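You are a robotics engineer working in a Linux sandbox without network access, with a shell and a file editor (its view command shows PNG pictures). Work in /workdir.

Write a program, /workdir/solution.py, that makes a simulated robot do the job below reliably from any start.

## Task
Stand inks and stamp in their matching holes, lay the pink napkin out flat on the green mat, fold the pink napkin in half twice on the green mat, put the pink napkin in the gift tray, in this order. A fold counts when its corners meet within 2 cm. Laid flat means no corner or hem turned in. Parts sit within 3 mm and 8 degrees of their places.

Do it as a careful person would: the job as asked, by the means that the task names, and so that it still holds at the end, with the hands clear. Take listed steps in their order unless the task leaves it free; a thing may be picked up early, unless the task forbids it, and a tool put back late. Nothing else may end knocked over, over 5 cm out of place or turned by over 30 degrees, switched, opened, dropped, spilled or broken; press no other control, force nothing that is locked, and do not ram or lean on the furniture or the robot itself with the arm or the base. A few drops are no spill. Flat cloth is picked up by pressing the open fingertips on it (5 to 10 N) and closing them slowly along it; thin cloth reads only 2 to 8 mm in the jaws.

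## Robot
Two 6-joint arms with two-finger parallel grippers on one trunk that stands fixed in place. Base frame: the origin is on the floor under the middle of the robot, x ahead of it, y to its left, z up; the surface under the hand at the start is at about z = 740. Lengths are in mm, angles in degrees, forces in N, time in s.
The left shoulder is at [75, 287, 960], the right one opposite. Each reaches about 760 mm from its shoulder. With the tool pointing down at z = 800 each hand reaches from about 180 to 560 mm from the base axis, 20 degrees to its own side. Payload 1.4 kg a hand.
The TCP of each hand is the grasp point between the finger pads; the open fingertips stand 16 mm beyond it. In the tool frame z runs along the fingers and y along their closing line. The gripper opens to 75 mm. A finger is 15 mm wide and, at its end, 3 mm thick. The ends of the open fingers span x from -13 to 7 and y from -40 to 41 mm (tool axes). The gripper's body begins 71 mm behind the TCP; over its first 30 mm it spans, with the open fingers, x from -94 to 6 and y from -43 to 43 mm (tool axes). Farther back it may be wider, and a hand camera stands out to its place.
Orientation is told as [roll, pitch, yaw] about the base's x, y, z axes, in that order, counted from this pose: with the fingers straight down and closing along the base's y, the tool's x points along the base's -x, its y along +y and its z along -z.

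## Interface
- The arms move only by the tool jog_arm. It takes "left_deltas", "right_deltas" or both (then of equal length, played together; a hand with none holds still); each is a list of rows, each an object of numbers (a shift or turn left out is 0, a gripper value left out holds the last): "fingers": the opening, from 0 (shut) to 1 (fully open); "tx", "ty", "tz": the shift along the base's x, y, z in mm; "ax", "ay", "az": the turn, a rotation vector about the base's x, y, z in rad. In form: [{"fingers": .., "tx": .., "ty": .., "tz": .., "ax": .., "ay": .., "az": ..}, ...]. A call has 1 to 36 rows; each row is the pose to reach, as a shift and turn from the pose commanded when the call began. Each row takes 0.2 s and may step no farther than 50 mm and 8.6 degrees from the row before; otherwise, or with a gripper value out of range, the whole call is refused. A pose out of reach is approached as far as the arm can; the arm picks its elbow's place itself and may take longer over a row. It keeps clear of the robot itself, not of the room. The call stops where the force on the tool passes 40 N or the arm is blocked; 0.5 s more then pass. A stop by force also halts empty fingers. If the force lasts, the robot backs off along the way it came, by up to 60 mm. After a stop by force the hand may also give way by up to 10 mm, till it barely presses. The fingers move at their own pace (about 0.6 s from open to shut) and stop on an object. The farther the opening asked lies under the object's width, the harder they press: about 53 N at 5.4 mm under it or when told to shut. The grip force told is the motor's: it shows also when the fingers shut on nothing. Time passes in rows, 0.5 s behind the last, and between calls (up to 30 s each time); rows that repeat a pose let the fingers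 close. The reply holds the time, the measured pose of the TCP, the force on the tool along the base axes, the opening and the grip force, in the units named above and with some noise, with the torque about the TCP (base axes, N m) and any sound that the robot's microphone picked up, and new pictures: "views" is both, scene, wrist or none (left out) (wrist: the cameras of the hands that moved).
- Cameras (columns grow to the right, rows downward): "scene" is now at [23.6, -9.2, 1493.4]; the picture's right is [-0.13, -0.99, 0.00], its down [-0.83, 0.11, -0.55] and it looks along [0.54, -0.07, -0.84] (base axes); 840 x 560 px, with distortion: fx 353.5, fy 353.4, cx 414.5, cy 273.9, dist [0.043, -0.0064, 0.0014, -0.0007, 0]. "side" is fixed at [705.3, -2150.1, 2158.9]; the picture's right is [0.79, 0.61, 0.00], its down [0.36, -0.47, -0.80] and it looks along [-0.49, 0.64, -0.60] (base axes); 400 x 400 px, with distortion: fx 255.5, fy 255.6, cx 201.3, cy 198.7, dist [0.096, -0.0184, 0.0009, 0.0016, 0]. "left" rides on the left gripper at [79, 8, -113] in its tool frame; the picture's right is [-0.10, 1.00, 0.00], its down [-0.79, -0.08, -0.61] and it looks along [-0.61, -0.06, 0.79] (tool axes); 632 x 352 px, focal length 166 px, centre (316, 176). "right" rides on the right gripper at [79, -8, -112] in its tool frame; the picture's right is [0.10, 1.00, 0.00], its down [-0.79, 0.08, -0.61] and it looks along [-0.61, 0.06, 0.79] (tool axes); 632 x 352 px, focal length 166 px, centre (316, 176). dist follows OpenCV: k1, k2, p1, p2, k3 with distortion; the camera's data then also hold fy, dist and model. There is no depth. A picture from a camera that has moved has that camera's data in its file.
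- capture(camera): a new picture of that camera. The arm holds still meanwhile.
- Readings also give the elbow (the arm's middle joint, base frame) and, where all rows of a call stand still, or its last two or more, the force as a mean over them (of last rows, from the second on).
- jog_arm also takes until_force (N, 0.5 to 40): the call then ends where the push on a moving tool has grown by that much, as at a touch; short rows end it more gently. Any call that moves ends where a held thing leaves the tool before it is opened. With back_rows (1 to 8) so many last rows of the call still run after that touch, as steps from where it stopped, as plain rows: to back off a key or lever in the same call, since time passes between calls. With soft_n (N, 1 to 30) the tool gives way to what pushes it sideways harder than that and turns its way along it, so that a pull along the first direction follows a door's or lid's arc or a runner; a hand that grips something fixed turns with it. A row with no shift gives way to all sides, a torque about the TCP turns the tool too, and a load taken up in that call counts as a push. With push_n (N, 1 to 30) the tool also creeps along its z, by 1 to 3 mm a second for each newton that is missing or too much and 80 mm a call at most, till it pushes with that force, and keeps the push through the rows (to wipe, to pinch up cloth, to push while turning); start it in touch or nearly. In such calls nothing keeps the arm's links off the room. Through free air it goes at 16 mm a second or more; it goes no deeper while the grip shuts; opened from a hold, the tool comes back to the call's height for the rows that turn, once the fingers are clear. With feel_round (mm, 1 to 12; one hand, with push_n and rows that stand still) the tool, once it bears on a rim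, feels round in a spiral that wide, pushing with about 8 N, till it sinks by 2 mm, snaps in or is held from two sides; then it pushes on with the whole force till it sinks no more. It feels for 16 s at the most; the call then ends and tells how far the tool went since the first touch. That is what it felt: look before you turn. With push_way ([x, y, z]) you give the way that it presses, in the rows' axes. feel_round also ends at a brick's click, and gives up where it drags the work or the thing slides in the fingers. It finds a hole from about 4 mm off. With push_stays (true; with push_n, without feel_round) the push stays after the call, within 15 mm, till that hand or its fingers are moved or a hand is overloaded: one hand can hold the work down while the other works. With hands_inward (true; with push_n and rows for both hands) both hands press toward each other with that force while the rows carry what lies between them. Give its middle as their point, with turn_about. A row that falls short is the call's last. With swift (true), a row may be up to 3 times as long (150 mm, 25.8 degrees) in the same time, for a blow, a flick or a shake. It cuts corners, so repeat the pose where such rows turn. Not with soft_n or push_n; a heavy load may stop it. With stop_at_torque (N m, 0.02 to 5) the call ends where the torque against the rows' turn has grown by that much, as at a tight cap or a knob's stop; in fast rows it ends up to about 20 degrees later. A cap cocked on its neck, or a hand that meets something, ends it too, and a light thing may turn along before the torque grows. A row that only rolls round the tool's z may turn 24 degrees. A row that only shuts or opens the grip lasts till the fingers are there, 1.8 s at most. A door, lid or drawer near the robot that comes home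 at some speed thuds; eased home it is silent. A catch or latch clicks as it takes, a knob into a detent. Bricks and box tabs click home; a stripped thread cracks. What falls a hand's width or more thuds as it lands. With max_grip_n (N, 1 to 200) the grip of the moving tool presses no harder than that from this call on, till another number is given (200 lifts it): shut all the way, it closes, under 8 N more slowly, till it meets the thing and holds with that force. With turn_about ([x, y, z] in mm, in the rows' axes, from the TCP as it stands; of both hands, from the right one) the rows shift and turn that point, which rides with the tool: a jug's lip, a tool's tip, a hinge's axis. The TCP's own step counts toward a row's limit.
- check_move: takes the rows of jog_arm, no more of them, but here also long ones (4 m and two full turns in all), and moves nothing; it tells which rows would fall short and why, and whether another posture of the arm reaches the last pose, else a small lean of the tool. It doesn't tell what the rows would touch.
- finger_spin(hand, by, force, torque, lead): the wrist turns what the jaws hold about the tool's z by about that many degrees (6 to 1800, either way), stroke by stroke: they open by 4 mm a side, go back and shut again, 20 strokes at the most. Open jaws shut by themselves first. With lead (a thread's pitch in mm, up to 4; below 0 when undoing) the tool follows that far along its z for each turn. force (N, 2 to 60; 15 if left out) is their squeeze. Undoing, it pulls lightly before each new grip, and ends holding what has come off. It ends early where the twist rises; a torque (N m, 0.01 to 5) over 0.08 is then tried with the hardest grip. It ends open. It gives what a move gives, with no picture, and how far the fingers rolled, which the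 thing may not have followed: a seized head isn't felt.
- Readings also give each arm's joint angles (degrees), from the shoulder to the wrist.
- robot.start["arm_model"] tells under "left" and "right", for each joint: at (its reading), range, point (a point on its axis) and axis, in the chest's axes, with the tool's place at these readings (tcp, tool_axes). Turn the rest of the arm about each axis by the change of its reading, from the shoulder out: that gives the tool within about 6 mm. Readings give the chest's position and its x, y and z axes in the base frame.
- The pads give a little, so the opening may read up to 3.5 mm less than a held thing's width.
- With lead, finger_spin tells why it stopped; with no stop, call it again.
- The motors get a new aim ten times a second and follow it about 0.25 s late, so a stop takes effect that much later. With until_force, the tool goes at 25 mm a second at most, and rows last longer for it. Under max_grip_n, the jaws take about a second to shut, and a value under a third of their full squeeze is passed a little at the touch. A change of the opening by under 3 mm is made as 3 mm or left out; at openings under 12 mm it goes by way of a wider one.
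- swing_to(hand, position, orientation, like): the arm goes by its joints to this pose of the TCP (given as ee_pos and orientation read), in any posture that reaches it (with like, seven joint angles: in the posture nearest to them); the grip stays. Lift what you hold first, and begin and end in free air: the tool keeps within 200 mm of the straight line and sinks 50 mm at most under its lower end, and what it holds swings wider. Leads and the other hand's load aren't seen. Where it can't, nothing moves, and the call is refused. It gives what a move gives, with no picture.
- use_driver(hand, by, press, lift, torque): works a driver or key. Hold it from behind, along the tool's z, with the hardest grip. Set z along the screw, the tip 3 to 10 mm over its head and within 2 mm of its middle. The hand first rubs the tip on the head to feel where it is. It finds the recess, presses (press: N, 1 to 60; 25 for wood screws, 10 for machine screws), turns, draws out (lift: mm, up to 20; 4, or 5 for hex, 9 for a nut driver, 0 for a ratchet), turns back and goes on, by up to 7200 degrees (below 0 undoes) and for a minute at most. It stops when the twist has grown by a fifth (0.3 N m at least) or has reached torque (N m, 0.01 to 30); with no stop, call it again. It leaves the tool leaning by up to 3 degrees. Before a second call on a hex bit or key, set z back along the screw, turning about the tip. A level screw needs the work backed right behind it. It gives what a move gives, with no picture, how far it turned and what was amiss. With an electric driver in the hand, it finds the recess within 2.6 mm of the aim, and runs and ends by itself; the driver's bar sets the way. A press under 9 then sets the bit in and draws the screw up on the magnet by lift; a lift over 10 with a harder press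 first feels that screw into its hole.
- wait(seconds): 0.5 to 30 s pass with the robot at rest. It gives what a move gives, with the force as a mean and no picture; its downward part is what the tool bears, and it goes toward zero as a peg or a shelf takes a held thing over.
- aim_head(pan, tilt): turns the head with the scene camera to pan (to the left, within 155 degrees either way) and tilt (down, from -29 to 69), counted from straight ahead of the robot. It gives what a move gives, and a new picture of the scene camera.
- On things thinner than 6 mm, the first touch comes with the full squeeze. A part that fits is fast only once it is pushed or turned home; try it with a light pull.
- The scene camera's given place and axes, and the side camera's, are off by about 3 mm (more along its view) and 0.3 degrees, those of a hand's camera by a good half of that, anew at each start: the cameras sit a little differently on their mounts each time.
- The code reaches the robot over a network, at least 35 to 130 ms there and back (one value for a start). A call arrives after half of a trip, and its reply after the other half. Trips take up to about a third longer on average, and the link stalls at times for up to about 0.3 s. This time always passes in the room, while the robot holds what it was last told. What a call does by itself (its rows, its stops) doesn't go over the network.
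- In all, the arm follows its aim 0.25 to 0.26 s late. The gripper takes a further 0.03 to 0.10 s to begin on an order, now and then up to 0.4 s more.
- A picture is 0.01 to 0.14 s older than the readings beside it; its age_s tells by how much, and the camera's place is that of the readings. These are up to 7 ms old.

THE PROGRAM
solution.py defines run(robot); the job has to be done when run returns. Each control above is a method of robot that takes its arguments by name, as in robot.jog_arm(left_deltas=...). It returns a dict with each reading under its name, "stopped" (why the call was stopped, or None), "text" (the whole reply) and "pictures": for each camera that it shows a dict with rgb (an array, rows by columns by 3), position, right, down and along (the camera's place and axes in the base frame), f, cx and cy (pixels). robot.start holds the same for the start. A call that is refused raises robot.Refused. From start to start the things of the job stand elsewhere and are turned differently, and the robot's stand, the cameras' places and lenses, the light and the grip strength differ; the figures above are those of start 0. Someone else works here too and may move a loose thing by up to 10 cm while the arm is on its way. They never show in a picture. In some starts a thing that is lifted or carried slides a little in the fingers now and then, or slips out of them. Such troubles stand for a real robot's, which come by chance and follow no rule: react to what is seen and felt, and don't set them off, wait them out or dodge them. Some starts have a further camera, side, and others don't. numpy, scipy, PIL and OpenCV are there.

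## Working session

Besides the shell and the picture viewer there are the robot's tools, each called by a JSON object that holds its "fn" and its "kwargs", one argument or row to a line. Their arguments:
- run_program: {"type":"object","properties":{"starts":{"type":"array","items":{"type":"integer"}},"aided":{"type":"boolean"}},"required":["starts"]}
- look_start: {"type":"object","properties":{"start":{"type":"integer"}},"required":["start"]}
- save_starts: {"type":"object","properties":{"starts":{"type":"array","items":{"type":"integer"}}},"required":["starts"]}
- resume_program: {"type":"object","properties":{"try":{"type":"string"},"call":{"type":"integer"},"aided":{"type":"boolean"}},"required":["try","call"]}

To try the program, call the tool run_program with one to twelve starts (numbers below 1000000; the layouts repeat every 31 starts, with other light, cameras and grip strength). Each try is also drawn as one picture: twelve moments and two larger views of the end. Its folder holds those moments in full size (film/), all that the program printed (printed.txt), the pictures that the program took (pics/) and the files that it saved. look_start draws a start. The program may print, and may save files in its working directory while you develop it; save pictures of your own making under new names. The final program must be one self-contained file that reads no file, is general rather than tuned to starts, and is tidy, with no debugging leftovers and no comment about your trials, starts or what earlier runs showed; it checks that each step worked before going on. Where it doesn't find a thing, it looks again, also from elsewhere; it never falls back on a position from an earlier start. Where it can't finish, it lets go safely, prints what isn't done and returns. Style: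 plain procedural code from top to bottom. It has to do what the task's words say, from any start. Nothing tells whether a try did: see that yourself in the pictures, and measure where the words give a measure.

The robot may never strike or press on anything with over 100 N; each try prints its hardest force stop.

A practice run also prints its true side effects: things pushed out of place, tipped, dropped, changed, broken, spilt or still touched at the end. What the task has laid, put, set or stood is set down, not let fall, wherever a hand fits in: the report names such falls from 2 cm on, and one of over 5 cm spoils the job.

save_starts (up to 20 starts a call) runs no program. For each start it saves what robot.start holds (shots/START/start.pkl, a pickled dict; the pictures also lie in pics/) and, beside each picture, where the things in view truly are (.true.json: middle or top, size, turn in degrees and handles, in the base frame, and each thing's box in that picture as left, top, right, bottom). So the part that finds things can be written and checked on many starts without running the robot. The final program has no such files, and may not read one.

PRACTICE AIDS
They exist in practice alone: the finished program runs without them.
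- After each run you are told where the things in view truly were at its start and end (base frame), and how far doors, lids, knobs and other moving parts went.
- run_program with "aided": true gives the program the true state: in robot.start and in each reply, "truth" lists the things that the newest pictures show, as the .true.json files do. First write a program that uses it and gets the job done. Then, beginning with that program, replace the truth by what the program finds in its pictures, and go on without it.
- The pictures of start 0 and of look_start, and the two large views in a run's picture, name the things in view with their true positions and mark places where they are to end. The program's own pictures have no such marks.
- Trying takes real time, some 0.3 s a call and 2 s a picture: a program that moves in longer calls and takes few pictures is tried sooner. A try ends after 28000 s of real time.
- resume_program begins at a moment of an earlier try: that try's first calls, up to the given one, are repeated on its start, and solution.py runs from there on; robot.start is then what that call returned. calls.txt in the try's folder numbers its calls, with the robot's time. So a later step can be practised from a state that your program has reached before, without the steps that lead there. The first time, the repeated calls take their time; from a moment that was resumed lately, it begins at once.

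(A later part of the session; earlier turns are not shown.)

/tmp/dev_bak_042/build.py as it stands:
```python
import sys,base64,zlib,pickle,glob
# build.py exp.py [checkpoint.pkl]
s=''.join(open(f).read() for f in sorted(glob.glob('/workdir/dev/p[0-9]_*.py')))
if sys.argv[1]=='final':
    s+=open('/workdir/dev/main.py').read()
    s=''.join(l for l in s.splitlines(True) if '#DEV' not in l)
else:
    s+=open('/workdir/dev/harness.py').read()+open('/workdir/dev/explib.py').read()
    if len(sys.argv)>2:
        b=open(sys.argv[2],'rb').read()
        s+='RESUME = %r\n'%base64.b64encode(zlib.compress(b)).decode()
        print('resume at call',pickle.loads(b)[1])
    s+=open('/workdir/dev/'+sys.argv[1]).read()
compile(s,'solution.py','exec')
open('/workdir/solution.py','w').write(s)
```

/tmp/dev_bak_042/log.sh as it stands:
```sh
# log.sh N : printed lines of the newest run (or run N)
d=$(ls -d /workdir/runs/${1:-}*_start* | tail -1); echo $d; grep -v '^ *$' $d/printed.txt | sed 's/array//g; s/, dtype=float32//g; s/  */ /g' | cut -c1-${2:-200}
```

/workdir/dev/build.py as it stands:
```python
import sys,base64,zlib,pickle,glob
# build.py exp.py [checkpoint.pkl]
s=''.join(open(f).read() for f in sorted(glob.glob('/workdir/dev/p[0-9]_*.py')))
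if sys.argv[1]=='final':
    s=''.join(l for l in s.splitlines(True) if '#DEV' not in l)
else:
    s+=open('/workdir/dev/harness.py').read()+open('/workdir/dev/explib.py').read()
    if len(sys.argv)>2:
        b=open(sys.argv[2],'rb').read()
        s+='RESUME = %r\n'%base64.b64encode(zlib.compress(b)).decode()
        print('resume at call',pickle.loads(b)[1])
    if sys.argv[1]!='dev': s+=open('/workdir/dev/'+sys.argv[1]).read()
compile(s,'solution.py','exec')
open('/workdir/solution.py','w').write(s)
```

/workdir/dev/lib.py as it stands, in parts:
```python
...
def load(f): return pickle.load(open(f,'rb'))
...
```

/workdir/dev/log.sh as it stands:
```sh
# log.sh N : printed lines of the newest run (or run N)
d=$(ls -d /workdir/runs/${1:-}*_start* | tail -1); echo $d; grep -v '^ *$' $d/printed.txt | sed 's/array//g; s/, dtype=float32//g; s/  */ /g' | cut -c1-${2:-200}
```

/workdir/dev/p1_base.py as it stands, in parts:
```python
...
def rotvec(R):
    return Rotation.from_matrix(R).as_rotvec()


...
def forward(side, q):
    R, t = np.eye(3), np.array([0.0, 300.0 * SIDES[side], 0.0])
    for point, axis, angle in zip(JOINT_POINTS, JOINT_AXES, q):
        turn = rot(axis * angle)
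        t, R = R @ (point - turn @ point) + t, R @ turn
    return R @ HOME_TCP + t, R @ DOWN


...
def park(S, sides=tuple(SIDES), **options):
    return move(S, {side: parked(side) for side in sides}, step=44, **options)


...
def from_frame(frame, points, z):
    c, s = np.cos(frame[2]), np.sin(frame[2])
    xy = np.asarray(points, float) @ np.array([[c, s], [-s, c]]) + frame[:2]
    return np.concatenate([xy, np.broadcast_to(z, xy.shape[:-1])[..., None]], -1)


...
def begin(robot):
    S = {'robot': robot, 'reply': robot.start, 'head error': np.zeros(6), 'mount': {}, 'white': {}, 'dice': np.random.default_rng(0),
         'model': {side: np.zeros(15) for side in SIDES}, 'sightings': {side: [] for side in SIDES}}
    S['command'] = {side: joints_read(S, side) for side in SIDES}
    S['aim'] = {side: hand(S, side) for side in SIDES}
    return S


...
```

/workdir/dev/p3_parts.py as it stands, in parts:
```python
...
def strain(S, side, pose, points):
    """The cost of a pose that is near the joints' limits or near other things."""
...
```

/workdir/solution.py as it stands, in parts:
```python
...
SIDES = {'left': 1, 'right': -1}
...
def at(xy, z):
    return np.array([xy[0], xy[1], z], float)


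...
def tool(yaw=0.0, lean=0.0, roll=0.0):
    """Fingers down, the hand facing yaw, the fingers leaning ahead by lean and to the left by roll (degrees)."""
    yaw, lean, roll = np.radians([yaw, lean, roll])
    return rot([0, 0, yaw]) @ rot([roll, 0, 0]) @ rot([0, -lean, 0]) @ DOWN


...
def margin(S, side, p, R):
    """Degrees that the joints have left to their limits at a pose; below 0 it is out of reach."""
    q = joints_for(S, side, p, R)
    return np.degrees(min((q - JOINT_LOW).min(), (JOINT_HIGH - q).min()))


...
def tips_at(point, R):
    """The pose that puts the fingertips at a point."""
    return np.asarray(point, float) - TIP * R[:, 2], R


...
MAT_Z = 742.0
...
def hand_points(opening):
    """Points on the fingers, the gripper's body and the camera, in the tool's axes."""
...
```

View /workdir/start0/pics/000_scene.png

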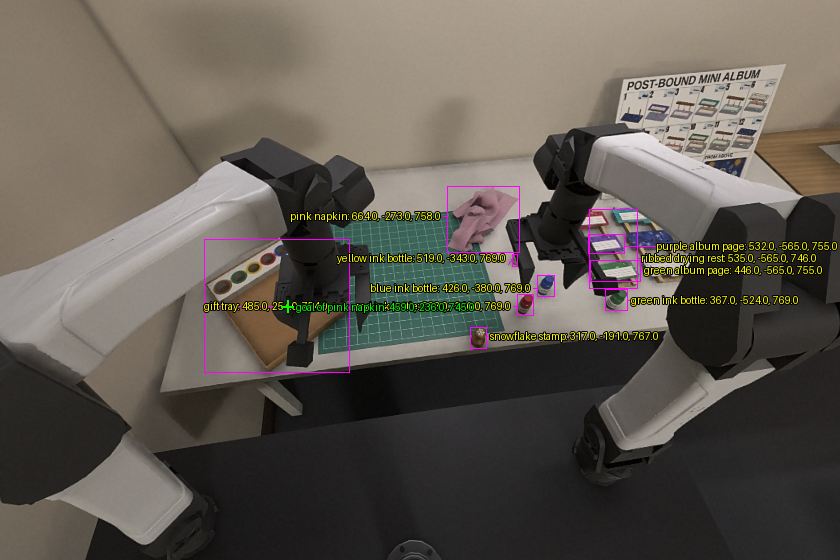

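```bash
cd /workdir; cat dev/lib.py | head -40; cat dev/plan.py; grep -l check_move dev/*.py; grep -h "NOTE" runs/070_start*/printed.txt | cut -c1-400 | sed 's/NOTE [0-9]* //' | sed 's/[0-9.-]\+/N/g' | sort | uniq -c | sort -rn | head -20
```

```text
import glob,pickle,json,sys,time
exec(''.join(open(f).read() for f in sorted(glob.glob('/workdir/dev/p[0-9]_*.py'))))
np.set_printoptions(precision=1,suppress=True,linewidth=200)
def load(f): return pickle.load(open(f,'rb'))
def montage(out,ims,cols,names=None):
    H=max(i.shape[0] for i in ims);W=max(i.shape[1] for i in ims)
    M=np.zeros(((len(ims)+cols-1)//cols*H,cols*W,3),np.uint8)
    for k,i in enumerate(ims):
        i=np.ascontiguousarray(np.clip(i,0,255).astype(np.uint8))
        if i.ndim==2: i=np.dstack([i]*3)
        if names: cv2.putText(i,str(names[k]),(4,14),0,0.45,(255,255,0),1)
        M[k//cols*H:k//cols*H+i.shape[0],k%cols*W:k%cols*W+i.shape[1]]=i
    cv2.imwrite(out,M[:,:,::-1])
def ortho(pic,frame,u,v,z):
    U,V=np.meshgrid(u,v)
    uv=project(pic,from_frame(frame,np.stack([U,V],-1),z)).astype(np.float32)
    return cv2.remap(pic['rgb'],uv[...,0],uv[...,1],cv2.INTER_CUBIC)

def say(*a): print(*a)
def keep(S,pic,tag=''): return pic
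def naplog(tag): pass
def topview(f,size=400,scale=1.6,centre=None):
    pic,T,H,W,mat=load(f);off=mat[:2]-T['green mat_top']['top'][:2]
    line=pic.get('line');c=(line.min(0)+line.max(0))/2 if centre is None and line is not None else (mat[:2] if centre is None else centre)
    u=(size/2-np.arange(size))*scale;U,V=np.meshgrid(u,u,indexing='ij')
    uv=project(pic,from_frame(np.r_[c,0],np.stack([U,V],-1),744)).astype(np.float32)
    im=cv2.remap(pic['rgb'],uv[...,0],uv[...,1],cv2.INTER_CUBIC)
    px=lambda p:np.int32(np.round((size/2-(np.asarray(p)[...,:2]-c)/scale)[...,::-1]))
    if line is not None:
        for p in px(line[::4]): cv2.circle(im,tuple(map(int,p)),0,(0,0,255),-1)
    for k,p in enumerate(T['pink napkin']['own_corners']):
        q=tuple(map(int,px(np.array(p[:2])+off)));cv2.circle(im,q,3,(255,255,0),1);cv2.putText(im,str(k),(q[0]+4,q[1]-4),0,0.4,(255,255,0),1)
    return im,px,f.split('/')[-2][4:]+' '+f.split('/')[-1][:-4].replace('_head','')+' %.2f'%T['pink napkin']['lies_open']
# planning check on ideal outlines for extreme mats
import sys,pickle,numpy as np,os
src=open('/workdir/solution.py').read();G={};exec(compile(src,'solution.py','exec'),G);globals().update({k:v for k,v in G.items() if not k.startswith('__')})
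os.chdir('/tmp/x');S0=pickle.load(open('/workdir/runs/045_start2/ck_twice.pkl','rb'))[0]
LOG=[]
def fmove(S,paths,**k):
    for side,p in paths.items():
        for pose in (p if isinstance(p,list) else [p]):
            LOG.append((side,margin(S,side,*pose),room(S,side,pose,hand_points(20)),pose[0].round()));S['aim'][side]=pose
    return True
G.update(move=fmove,settle=lambda *a,**k:None,grip=lambda *a,**k:True,hand=lambda S,s:S['aim'][s],width=lambda S,s:2.0,say=lambda *a:None,pressing=lambda S,s,p,f:p,miss=lambda S,s:np.zeros(3),keep=lambda *a:None)
def rep(tag,*a):
    print('  ',tag,*a,[(s,int(min(l[1] for l in LOG if l[0]==s)),int(min(l[2] for l in LOG if l[0]==s))) for s in SIDES if any(l[0]==s for l in LOG)]);print('      ',[(l[0][0],int(l[1]),int(l[2]),l[3].tolist()) for l in LOG if l[1]<2 or l[2]<3][:5]) if any(l[1]<2 or l[2]<3 for l in LOG) else 0;LOG.clear()
def box(fr,a,b,h): return resampled(from_frame(fr,oblong(a,b,h),0)[:,:2])
for mx,my,t in [(375,-100,(10,230,-149)),(375,100,(60,290,20)),(525,-100,(-40,300,90)),(525,100,(0,280,-90)),(450,0,(0,300,170)),(450,100,(0,300,0))]:
    S=dict(S0,mat=np.array([mx,my,0.]),model={s:np.zeros(15) for s in SIDES},aim={s:parked(s) for s in SIDES},reply={'left_force':[0,0,0],'right_force':[0,0,0]})
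    S=with_tray(S,np.array([mx+t[0],my+t[1],np.radians(t[2])]));print(mx,my,t);G['move_tray']=lambda S,g,w:(print('   park',g*[1,1,57.3],wall_grip(S,g)[0]),S.update(with_tray(S,g)));make_room(S)
    fp=flat_place(S,-1);fold_once(S,box(fp,-158,158,158));rep('once',fp[:2],S['last'])
    S['aim']={s:parked(s) for s in SIDES};fold_again(S,box(S['last'],-20,137,158));rep('again',S['last']*[1,1,57.3])
    line=box(S['last']+[0,0,-0.03],-28,130,79);print('   off mat',off_rim(S['mat'],line).max().round());S['aim']={s:parked(s) for s in SIDES}
    c=closed_corner(line);fr,sl=dock(S,c);print('   dock',fr*[1,1,57.3],sl,'swerve',wrap(np.degrees(lane(fr,sl)[2]-c[2])).round(),'faults',tray_faults(S,fr[None]).round(),'grip',[round(min(wall_grip(S,f)[0],999)) for f in way_between(S['tray'],fr,4)[1:]])
    S=with_tray(S,fr);nip(S,c,19);rep('nip');fmove(S,{'left':[towing(S,lane(fr,sl),*st) for st in TOW]});rep('tow')
dev/exp12.py
     69 ["left hand out of reach, approached as far as the arm can: row N (row N: the arm would meet the robot's body; short by N mm and N degrees)"]
     27 ['left hand out of reach, approached as far as the arm can: row N (row N: the arm would meet the other arm; short by N mm and N degrees)']
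      7 ['right hand out of reach, approached as far as the arm can: row N (row N: the arm would meet the other arm; short by N mm and N degrees)']
      6 ["right hand out of reach, approached as far as the arm can: row N (row N: the arm can't take that pose from this posture; short by N mm and N degrees)"]
      3 ['right hand out of reach, approached as far as the arm can: row N (row N: joint N at its end (N is at the shoulder); short by N mm and N degrees)']
      3 ['left hand out of reach, approached as far as the arm can: row N (row N: joint N at its end (N is at the shoulder); short by N mm and N degrees)']
      3 ["left hand out of reach, approached as far as the arm can: row N (row N: the arm would meet the robot's body; short by N mm and N degrees)", "right hand out of reach, approached as far as the arm can: row N (row N: the arm would meet the robot's body; short by N mm and N degrees)"]
      2 ['right hand out of reach, approached as far as the arm can: row N (row N: the arm is stretched; short by N mm and N degrees)']
      1 ['left hand out of reach, approached as far as the arm can: row N (row N: the arm would meet the other arm; short by N mm and N degrees)', 'the left forearm leant on something, up to N N']
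      1 ['heard: thud']
      1 ["left hand out of reach, approached as far as the arm can: row N (row N: the arm can't take that pose from this posture; short by N mm and N degrees)"]
```

```bash
cd /workdir; python3 dev/build.py dev; cat > dev/t25.py <<'E'
exec(open('/workdir/solution.py').read())
S={'model':{s:np.zeros(15) for s in SIDES}}
# max x reach for pinch with yaw 0 at given y for left hand
for y in (-100,-50,0,50,100,150):
    row=[]
    for lean in (0,10,20,30,35,40,45):
        xs=[x for x in range(250,760,5) if min(margin(S,'left',*tips_at(at((x,y),MAT_Z+z),tool(0,lean))) for z in (-14,60))>5]
        row.append((lean,min(xs) if xs else None,max(xs) if xs else None))
    print(y,row)
pts=hand_points(34)
for lean in (30,35,40,45,50):
    p,R=tips_at(at((0,0),0),tool(0,lean));q=pts@R.T+p;print(lean,q[pts[:,2]<-60,2].min().round())
print('end of lay, roll toward +y leading (fingers point -y)')
for side in SIDES:
  for roll in (0,20,40):
    for y in (0,50,100,150):
        row=[]
        for lean in (0,15,30,40):
            xs=[x for x in range(250,760,5) if margin(S,side,*tips_at(at((x,y),MAT_Z+12),tool(0,lean,-roll)))>5]
            row.append((lean,min(xs) if xs else None,max(xs) if xs else None))
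        print(side,roll,y,row)
print('top')
for side in SIDES:
    for y in (-240,-190,-140,-90,-40):
      for roll in (0,-25):
        row=[]
        for lean in (0,15,30,40):
            xs=[x for x in range(250,760,5) if margin(S,side,*tips_at(at((x,y),MAT_Z+168),tool(0,lean,roll)))>5]
            row.append((lean,min(xs) if xs else None,max(xs) if xs else None))
        print(side,roll,y,row)
E
python3 dev/t25.py
```

```text
-100 [(0, 250, 350), (10, 250, 395), (20, 250, 440), (30, 250, 490), (35, 250, 515), (40, 250, 540), (45, 250, 565)]
-50 [(0, 250, 400), (10, 250, 445), (20, 250, 495), (30, 250, 540), (35, 250, 565), (40, 250, 590), (45, 250, 610)]
0 [(0, 250, 440), (10, 250, 485), (20, 250, 535), (30, 250, 580), (35, 250, 605), (40, 250, 625), (45, 250, 650)]
50 [(0, 250, 475), (10, 250, 520), (20, 250, 565), (30, 250, 610), (35, 250, 635), (40, 250, 655), (45, 250, 680)]
100 [(0, 250, 495), (10, 250, 540), (20, 250, 590), (30, 250, 635), (35, 250, 655), (40, 250, 680), (45, 250, 700)]
150 [(0, 250, 515), (10, 250, 560), (20, 250, 605), (30, 250, 650), (35, 250, 675), (40, 250, 695), (45, 270, 715)]
30 42.0
35 29.0
40 16.0
45 2.0
50 -11.0
end of lay, roll toward +y leading (fingers point -y)
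left 0 0 [(0, 250, 450), (15, 250, 520), (30, 250, 590), (40, 250, 630)]
left 0 50 [(0, 250, 480), (15, 250, 550), (30, 250, 620), (40, 250, 660)]
left 0 100 [(0, 250, 505), (15, 250, 570), (30, 250, 640), (40, 250, 685)]
left 0 150 [(0, 250, 520), (15, 250, 590), (30, 250, 660), (40, 250, 700)]
left 20 0 [(0, 250, 500), (15, 250, 570), (30, 250, 635), (40, 250, 670)]
left 20 50 [(0, 250, 520), (15, 250, 590), (30, 250, 655), (40, 250, 690)]
left 20 100 [(0, 250, 535), (15, 250, 600), (30, 250, 670), (40, 285, 705)]
left 20 150 [(0, 250, 540), (15, 250, 610), (30, 285, 675), (40, 325, 715)]
left 40 0 [(0, 250, 535), (15, 250, 605), (30, 250, 665), (40, 260, 700)]
left 40 50 [(0, 250, 545), (15, 250, 615), (30, 265, 680), (40, 325, 715)]
left 40 100 [(0, 250, 550), (15, 250, 620), (30, 300, 685), (40, 355, 725)]
left 40 150 [(0, 250, 550), (15, 250, 620), (30, 310, 690), (40, 365, 725)]
right 0 0 [(0, 250, 450), (15, 250, 520), (30, 250, 590), (40, 250, 630)]
right 0 50 [(0, 250, 410), (15, 250, 480), (30, 250, 550), (40, 250, 595)]
right 0 100 [(0, 250, 360), (15, 250, 430), (30, 250, 500), (40, 250, 545)]
right 0 150 [(0, 250, 295), (15, 250, 360), (30, 250, 435), (40, 250, 485)]
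right 20 0 [(0, 250, 355), (15, 250, 445), (30, 250, 520), (40, 250, 575)]
right 20 50 [(0, 250, 280), (15, 250, 380), (30, 250, 460), (40, 250, 520)]
right 20 100 [(0, None, None), (15, 250, 260), (30, 250, 370), (40, 250, 440)]
right 20 150 [(0, None, None), (15, None, None), (30, None, None), (40, None, None)]
right 40 0 [(0, None, None), (15, None, None), (30, 250, 405), (40, 250, 495)]
right 40 50 [(0, None, None), (15, None, None), (30, None, None), (40, None, None)]
right 40 100 [(0, None, None), (15, None, None), (30, None, None), (40, None, None)]
right 40 150 [(0, None, None), (15, None, None), (30, None, None), (40, None, None)]
top
left 0 -240 [(0, None, None), (15, None, None), (30, None, None), (40, None, None)]
left -25 -240 [(0, 250, 265), (15, 250, 330), (30, 250, 400), (40, 250, 440)]
left 0 -190 [(0, None, None), (15, None, None), (30, None, None), (40, 250, 300)]
left -25 -190 [(0, 250, 335), (15, 250, 405), (30, 250, 470), (40, 250, 510)]
left 0 -140 [(0, None, None), (15, 250, 255), (30, 250, 375), (40, 250, 435)]
left -25 -140 [(0, 250, 385), (15, 250, 455), (30, 250, 520), (40, 250, 565)]
left 0 -90 [(0, 250, 250), (15, 250, 365), (30, 250, 455), (40, 250, 510)]
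left -25 -90 [(0, 250, 425), (15, 250, 495), (30, 250, 560), (40, 250, 605)]
left 0 -40 [(0, 250, 315), (15, 250, 425), (30, 250, 510), (40, 250, 560)]
left -25 -40 [(0, 250, 455), (15, 250, 525), (30, 250, 590), (40, 250, 635)]
right 0 -240 [(0, 250, 465), (15, 250, 565), (30, 250, 640), (40, 250, 685)]
right -25 -240 [(0, 250, 410), (15, 250, 545), (30, 250, 625), (40, 250, 680)]
right 0 -190 [(0, 250, 455), (15, 250, 555), (30, 250, 630), (40, 250, 680)]
right -25 -190 [(0, 250, 355), (15, 250, 515), (30, 250, 605), (40, 250, 660)]
right 0 -140 [(0, 250, 440), (15, 250, 545), (30, 250, 615), (40, 250, 665)]
right -25 -140 [(0, None, None), (15, 250, 470), (30, 250, 580), (40, 250, 635)]
right 0 -90 [(0, 250, 415), (15, 250, 520), (30, 250, 595), (40, 250, 645)]
right -25 -90 [(0, None, None), (15, 250, 395), (30, 250, 540), (40, 250, 605)]
right 0 -40 [(0, 250, 385), (15, 250, 495), (30, 250, 570), (40, 250, 620)]
right -25 -40 [(0, None, None), (15, None, None), (30, 250, 495), (40, 250, 560)]
```

```bash
cd /workdir; cat dev/exp12.py; grep -l "check" runs/0[0-3]*/calls.txt | head; grep -h -B1 -A1 "robot's body" runs/070_start*/printed.txt | cut -c1-260 | head -40
```

```text
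def run(robot):
    S=begin(robot);park(S)
    def ok(side,pose):
        p0,R0=forward(side,S['command'][side]);p,R=pose
        rows=[dict(zip(('tx','ty','tz','ax','ay','az'),map(float,np.r_[q-p0,rotvec(R@R0.T)]))) for q in (at([380,p[1]],p[2]),p)]
        return robot.check_move(**{side+'_deltas':rows})['text']
    good=lambda t:'body' not in t
    for yaw,lean in ((0,0),(0,10),(0,20),(0,35),(45,10),(90,0)):
      for y in (-100,-280):
        row=[]
        for z in (728,745,760,780,820,860,900,1000):
            lo,hi=100,356
            while hi-lo>8:
                x=(lo+hi)/2
                if good(ok('right',tips_at([x,y,z],tool(yaw,lean)))): hi=x
                else: lo=x
            row.append(int(hi))
        print(yaw,lean,y,row)
runs/002_start2/calls.txt
runs/019_start2/calls.txt
runs/020_start2/calls.txt
[621 1027s r1875] up run 388 wider 0 open 0.13 top 1065.0 [[655, -264, 1030], [656, 11, 1037], [654, -1, 781], [677, -289, 812]] 
NOTE 623 ["left hand out of reach, approached as far as the arm can: row 3 (row 3: the arm would meet the robot's body; short by 14.0 mm and 1.0 degrees)"]
[629 1042s r1909] spread open 0.95 top 754.0 [[246, -285, 752], [245, 25, 743], [548, 26, 752], [545, -282, 745]] 
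--
[727 1216s r2269] up run 388 wider 0 open 0.14 top 1065.0 [[649, 33, 991], [656, -179, 1019], [657, -253, 809], [645, 41, 767]] 
NOTE 728 ["left hand out of reach, approached as far as the arm can: row 23 (row 23: the arm would meet the robot's body; short by 15.0 mm and 1.0 degrees)"]
[735 1230s r2299] spread open 0.93 top 756.0 [[274, 48, 743], [250, -216, 744], [555, -245, 743], [567, 64, 743]] 
--
[840 1430s r2608] pulled [[-8, 11, 11, -8], [20, 38, 39, 21]] [7 1 2 9] [2.0, 25.8]
NOTE 841 ["left hand out of reach, approached as far as the arm can: row 9 (row 9: the arm would meet the robot's body; short by 23.0 mm and 3.0 degrees)"]
[842 1433s r2620] rolled [[-12, 11, 11, -12], [42, 38, 38, 44]] [7 1 2 9] [2.0, 25.8]
--
[953 1653s r3120] up run 388 wider 0 open 0.12 top 1079.0 [[697, 34, 819], [691, -216, 832], [648, -201, 1034], [661, 42, 1035]] 
NOTE 955 ["left hand out of reach, approached as far as the arm can: row 3 (row 3: the arm would meet the robot's body; short by 15.0 mm and 1.0 degrees)", "right hand out of reach, approached as far as the arm can: row 3 (row 3: the arm would meet the robot's
[961 1669s r3154] spread open 0.94 top 762.0 [[556, 46, 760], [533, -235, 762], [241, -238, 746], [259, 74, 747]] 
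--
[1026 1798s r3361] up run 388 wider 0 open 0.11 top 1075.0 [[706, 47, 812], [659, -200, 794], [646, -208, 1037], [654, 54, 1041]] 
NOTE 1028 ["left hand out of reach, approached as far as the arm can: row 3 (row 3: the arm would meet the robot's body; short by 14.0 mm and 1.0 degrees)"]
[1034 1813s r3396] spread open 0.96 top 759.0 [[546, 76, 759], [548, -217, 757], [246, -232, 745], [249, 80, 746]] 
--
[1077 1891s r3534] up run 388 wider 0 open 0.11 top 1063.0 [[702, 38, 804], [655, -190, 767], [641, -202, 1037], [654, 50, 1031]] 
NOTE 1079 ["left hand out of reach, approached as far as the arm can: row 2 (row 2: the arm would meet the robot's body; short by 3.0 mm and 0.0 degrees)"]
[1085 1906s r3569] spread open 0.96 top 761.0 [[541, 92, 761], [561, -197, 756], [261, -223, 743], [244, 75, 747]] 
--
[1166 2048s r3778] up run 388 wider 0 open 0.12 top 1056.0 [[671, 75, 793], [658, -193, 759], [634, -207, 1037], [653, 51, 1023]] 
NOTE 1168 ["left hand out of reach, approached as far as the arm can: row 3 (row 3: the arm would meet the robot's body; short by 14.0 mm and 2.0 degrees)"]
[1174 2063s r3811] spread open 0.95 top 762.0 [[550, 64, 762], [544, -222, 755], [248, -242, 745], [252, 73, 746]] 
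--
[736 1227s r2049] pulled [[27, -14, -15, 26], [29, 19, 17, 27]] [1 2 2 1] [2.2, 26.1]
NOTE 737 ["left hand out of reach, approached as far as the arm can: row 9 (row 9: the arm would meet the robot's body; short by 5.0 mm and 1.0 degrees)"]
[738 1230s r2062] rolled [[33, -19, -20, 29], [29, 27, 25, 28]] [1 2 2 1] [2.1, 26.1]
[747 1243s r2103] taken, end 130.9 [[33, -28, -28, 29], [29, 23, 22, 28]] [1 3 3 1] [2.1, 3.0]
NOTE 748 ["left hand out of reach, approached as far as the arm can: row 3 (row 3: the arm would meet the robot's body; short by 11.0 mm and 1.0 degrees)"]
NOTE 753 ["left hand out of reach, approached as far as the arm can: row 1 (row 1: the arm would meet the robot's body; short by 10.0 mm and 1.0 degrees)"]
NOTE 756 ["left hand out of reach, approached as far as the arm can: row 1 (row 1: the arm would meet the robot's body; short by 34.0 mm and 5.0 degrees)"]
NOTE 759 ["left hand out of reach, approached as far as the arm can: row 1 (row 1: the arm would meet the robot's body; short by 19.0 mm and 4.0 degrees)"]
[762 1255s r2143] fold2 open 0.41 top 782.0 [[453, -94, 743], [443, 135, 745], [450, 147, 744], [452, -96, 743]] 
--
[762 1255s r2143] checkpoint folded762
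NOTE 763 ["left hand out of reach, approached as far as the arm can: row 1 (row 1: the arm would meet the robot's body; short by 34.0 mm and 5.0 degrees)"]
```

```bash
cd /workdir; cat > dev/exp48.py <<'E'
def run(robot):
    S=begin(robot);park(S)
    def ask(paths):
        rows={}
        for side,poses in paths.items():
            p0,R0=forward(side,S['command'][side])
            rows[side+'_deltas']=[dict(zip(('tx','ty','tz','ax','ay','az'),map(float,np.r_[p-p0,rotvec(R@R0.T)]))) for p,R in poses]
        return robot.check_move(**rows)
    def body(side,x,y,z,a):
        R=tool(*a);return ask({side:[tips_at([400,y,900],tool(a[0]/2,30)),tips_at([400,y,z],R),tips_at([x,y,z],R)]})
    r=body('left',200,0,750,(0,0,0));print({k:v for k,v in r.items() if k!='pictures'})
    r=body('left',380,0,750,(0,0,0));print({k:v for k,v in r.items() if k!='pictures'})
    out=[]
    for a in ((0,0,0),(0,15,0),(0,30,0),(-45,0,0),(-45,20,0),(-90,0,0),(-90,25,0),(-90,10,40),(-90,28,40),(0,10,-40),(45,0,0)):
        for y in (150,0,-100):
            row=[]
            for z in (750,800,900):
                lo,hi=150,400
                while hi-lo>8:
                    x=(lo+hi)/2
                    if 'body' not in body('left',x,y,z,a)['text']: hi=x
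                    else: lo=x
                row.append(int(hi));out.append((a,y,z,hi))
            print(a,y,row)
    pickle.dump(out,open('body.pkl','wb'));out=[]
    for turn,lL,lR,roll in ((0,4,4,0),(0,15,15,0),(0,24,24,0),(0,32,32,0),(0,40,40,0),(0,24,24,40),(0,32,32,40),(0,10,40,0),(30,24,24,0),(30,32,32,0),(45,32,32,0),(-30,32,32,0)):
        lo,hi=30,260;fr=np.array([430,0,np.radians(turn)])
        def pair(d,z): return {s:tips_at(from_frame(fr,[0,g*d/2],z),tool(turn-90*g,lL if g>0 else lR,g*roll)) for s,g in SIDES.items()}
        while hi-lo>4:
            d=(lo+hi)/2;t=ask({s:[pair(330,860)[s],pair(300,760)[s],pair(d,760)[s]] for s in SIDES})['text']
            if 'other arm' not in t: hi=d
            else: lo=d
        print(turn,lL,lR,roll,int(hi),t[:300]);out.append((turn,lL,lR,roll,hi))
    pickle.dump(out,open('pair.pkl','wb'))
    print(' \n'*1100)
E
python3 dev/build.py exp48.py
```

```text
(no output)
```

{"fn": "run_program", "kwargs": {
  "starts": [2]
}}

```text
start 2: the program ran to its end; ended at 41 s after 570 calls; force stops 0; side effects: none; picture: runs/071_start2/film.png
truly, at the start (base frame, mm): gift tray middle [388.0, 220.0, 754.0], turned -149.0 degrees; blue ink bottle middle [219.0, -226.0, 769.0], turned 35.0 degrees; red ink bottle middle [311.0, -356.0, 769.0], turned 108.0 degrees; yellow ink bottle middle [404.0, -383.0, 769.0], turned -34.0 degrees; green ink bottle middle [259.0, -396.0, 769.0], turned 0.0 degrees; snowflake stamp middle [424.0, -454.0, 767.0], turned 18.0 degrees; pink napkin middle [561.0, -326.0, 756.0], its own corners [[530.0, -233.0, 744.0], [513.0, -313.0, 741.0], [552.0, -492.0, 741.0], [644.0, -270.0, 741.0]], 32% lying open; green mat top [425.0, -100.0, 742.0], turned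 -90.0 degrees; gift tray top [405.0, 194.0, 746.0], turned -149.0 degrees
truly, at the end (base frame, mm): gift tray middle [388.0, 220.0, 754.0], turned -149.0 degrees; blue ink bottle middle [219.0, -226.0, 769.0], turned 35.0 degrees; red ink bottle middle [311.0, -356.0, 769.0], turned 108.0 degrees; yellow ink bottle middle [404.0, -383.0, 769.0], turned -34.0 degrees; green ink bottle middle [259.0, -396.0, 769.0], turned 0.0 degrees; snowflake stamp middle [424.0, -454.0, 767.0], turned 18.0 degrees; pink napkin middle [561.0, -326.0, 756.0], its own corners [[530.0, -233.0, 744.0], [513.0, -313.0, 741.0], [552.0, -492.0, 741.0], [644.0, -270.0, 741.0]], 32% lying open; green mat top [425.0, -100.0, 742.0], turned -90.0 degrees; gift tray top [405.0, 194.0, 746.0], turned -149.0 degrees; green album page middle [347.0, -615.0, 755.0], turned -87.0 degrees
ts end (1 is at the shoulder); short by 75.0 mm and 26.0 degrees; another posture of the arm reaches the last pose)
-30 32 32 0 33 left hand would fall short: row 1 (row 1: joint 4 at its end (1 is at the shoulder); short by 9.0 mm and 3.0 degrees; another posture of the arm reaches the last pose)
```

```bash
cd /workdir; sh dev/log.sh 071 700
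```

```text
/workdir/runs/071_start2
{'stopped': None, 'text': 'every row is in reach', 'every row is in reach': ''}
{'stopped': None, 'text': 'every row is in reach', 'every row is in reach': ''}
(0, 0, 0) 150 [173, 173, 157]
(0, 0, 0) 0 [165, 165, 157]
(0, 0, 0) -100 [157, 157, 157]
(0, 15, 0) 150 [298, 189, 157]
(0, 15, 0) 0 [298, 189, 157]
(0, 15, 0) -100 [290, 181, 157]
(0, 30, 0) 150 [321, 204, 157]
(0, 30, 0) 0 [321, 204, 157]
(0, 30, 0) -100 [321, 204, 157]
(-45, 0, 0) 150 [212, 212, 157]
(-45, 0, 0) 0 [212, 204, 157]
(-45, 0, 0) -100 [157, 157, 157]
(-45, 20, 0) 150 [267, 228, 181]
(-45, 20, 0) 0 [267, 228, 157]
(-45, 20, 0) -100 [267, 220, 157]
(-90, 0, 0) 150 [228, 220, 157]
(-90, 0, 0) 0 [228, 220, 157]
(-90, 0, 0) -100 [157, 157, 157]
(-90, 25, 0) 150 [228, 220, 157]
(-90, 25, 0) 0 [228, 220, 157]
(-90, 25, 0) -100 [228, 228, 157]
(-90, 10, 40) 150 [290, 275, 181]
(-90, 10, 40) 0 [290, 275, 157]
(-90, 10, 40) -100 [290, 275, 157]
(-90, 28, 40) 150 [157, 290, 173]
(-90, 28, 40) 0 [290, 290, 157]
(-90, 28, 40) -100 [290, 290, 157]
(0, 10, -40) 150 [290, 220, 157]
(0, 10, -40) 0 [290, 189, 157]
(0, 10, -40) -100 [290, 189, 157]
(45, 0, 0) 150 [212, 212, 157]
(45, 0, 0) 0 [212, 204, 157]
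(45, 0, 0) -100 [212, 204, 157]
0 4 4 0 209 left hand would fall short: row 3 (row 3: the arm would meet the other arm; short by 4.0 mm and 0.0 degrees; another posture of the arm reaches the last pose)
0 15 15 0 116 left hand would fall short: row 3 (row 3: the arm would meet the other arm; short by 13.0 mm and 0.0 degrees; another posture of the arm reaches the last pose)
right hand would fall short: row 3 (row 3: the arm would meet the other arm; short by 12.0 mm and 0.0 degrees; another posture of the arm re
0 24 24 0 58 left hand would fall short: row 3 (row 3: the arm would meet the other arm; short by 13.0 mm and 0.0 degrees; another posture of the arm reaches the last pose)
right hand would fall short: row 3 (row 3: the arm would meet the other arm; short by 10.0 mm and 0.0 degrees; another posture of the arm re
0 32 32 0 33 every row is in reach
0 40 40 0 33 every row is in reach
0 24 24 40 55 every row is in reach
0 32 32 40 33 every row is in reach
0 10 40 0 69 every row is in reach
30 24 24 0 62 every row is in reach
30 32 32 0 33 right hand would fall short: row 1 (row 1: joint 4 at its end (1 is at the shoulder); short by 13.0 mm and 4.0 degrees; another posture of the arm reaches the last pose)
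45 32 32 0 33 right hand would fall short: row 1, 2, 3 (row 1: joint 4 at its end (1 is at the shoulder); short by 75.0 mm and 26.0 degrees; another posture of the arm reaches the last pose)
-30 32 32 0 33 left hand would fall short: row 1 (row 1: joint 4 at its end (1 is at the shoulder); short by 9.0 mm and 3.0 degrees; another posture of the arm reaches the last pose)
```

```bash
cd /workdir; cp dev/p5_fold.py dev/old_p5e.py; cp dev/p4_cloth.py dev/old_p4e.py
cat > dev/t26.py <<'E'
exec(open('/workdir/dev/lib.py').read())
S={'model':{s:np.zeros(15) for s in SIDES},'mat':np.array([425,0,0.]),'tray':np.array([2000,2000,0.]),'feet':{},'heap':[]}
for a,y,z,hi in load('/workdir/runs/071_start2/body.pkl'):
    if hi>160 and y==0:
        p,R=tips_at([hi,y,z],tool(*a));q=hand_points(75)@R.T+p;g=np.maximum(q[:,0]-165,q[:,2]-842)
        print(a,z,int(hi),g.min().round(),q[g.argmin()].round(),hand_points(75)[g.argmin()])
t=time.time();pts=hand_points(4)
for i in range(300): strain(S,'left',tips_at([400,0,760],tool(0,10)),pts)
print((time.time()-t)/300)
E
python3 dev/t26.py; python3 - <<'E'
import glob,json
for f in sorted(glob.glob('/workdir/shots/*'),key=lambda s:int(s.split('/')[-1])):
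    j=glob.glob(f+'/pics/*scene*.true.json')
    T=json.load(open(j[0]))
    T=T if isinstance(T,list) else T.get('things',T)
    print(f.split('/')[-1],[t['top'][:2] for t in T if t['name']=='green mat'],end='; ')
E
```

```text
(0, 0, 0) 750 165 -6.0 [159. -38. 750.] [  7.  -37.5  16. ]
(0, 0, 0) 800 165 -6.0 [159. -38. 800.] [  7.  -37.5  16. ]
(0, 15, 0) 750 298 0.0 [165. -26. 829.] [108. -26. -95.]
(0, 15, 0) 800 189 6.0 [171. -38. 839.] [  7.  -37.5 -26. ]
(0, 30, 0) 750 321 -11.0 [150. -26. 831.] [ 108.  -26. -140.]
(0, 30, 0) 800 204 0.0 [ 56. -26. 842.] [108. -26. -95.]
(-45, 0, 0) 750 212 -11.0 [154. -48. 821.] [  7.  -75.5 -55. ]
(-45, 0, 0) 800 204 -2.0 [163. -32. 830.] [  7.  -52.5 -14. ]
(-45, 20, 0) 750 267 -15.0 [150.  80. 817.] [108. -26. -95.]
(-45, 20, 0) 800 228 7.0 [172. -27. 837.] [  7.  -58.5 -26. ]
(-90, 0, 0) 750 228 -12.0 [153.   7. 821.] [  7.  -75.5 -55. ]
(-90, 0, 0) 800 220 0.0 [162.   7. 842.] [  7.  -58.5 -26. ]
(-90, 25, 0) 750 228 -12.0 [153.  36. 811.] [  7.  -75.5 -55. ]
(-90, 25, 0) 800 220 -3.0 [162.  24. 835.] [  7.  -58.5 -26. ]
(-90, 10, 40) 750 290 14.0 [179.  88. 843.] [  62.  -26. -140.]
(-90, 10, 40) 800 275 -1.0 [164. -56. 814.] [-69.8 -75.5 -55. ]
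(-90, 28, 40) 750 290 6.0 [171. -28. 775.] [-69.8 -75.5 -55. ]
(-90, 28, 40) 800 290 6.0 [171. -28. 825.] [-69.8 -75.5 -55. ]
(0, 10, -40) 750 290 -5.0 [157. 107. 837.] [ 108.   26. -140.]
(0, 10, -40) 800 189 3.0 [168.  87. 837.] [  6.  43. -71.]
(45, 0, 0) 750 212 -11.0 [154.  48. 821.] [  7.   75.5 -55. ]
(45, 0, 0) 800 204 -2.0 [163.  32. 830.] [  7.   52.5 -14. ]
0.00017134984334309897
0 [[525.0, -50.0]]; 1 [[425.0, 0.0]]; 2 [[425.0, -100.0]]; 3 [[475.0, -50.0]]; 4 [[425.0, -100.0]]; 5 [[425.0, 100.0]]; 6 [[475.0, -50.0]]; 7 [[425.0, -50.0]]; 8 [[475.0, 50.0]]; 9 [[425.0, 0.0]]; 10 [[475.0, -50.0]]; 11 [[425.0, 50.0]]; 12 [[475.0, 50.0]]; 13 [[475.0, 0.0]]; 14 [[425.0, 0.0]]; 15 [[475.0, 50.0]]; 16 [[525.0, 50.0]]; 17 [[375.0, 50.0]]; 18 [[425.0, -100.0]]; 19 [[425.0, -50.0]]; 
```

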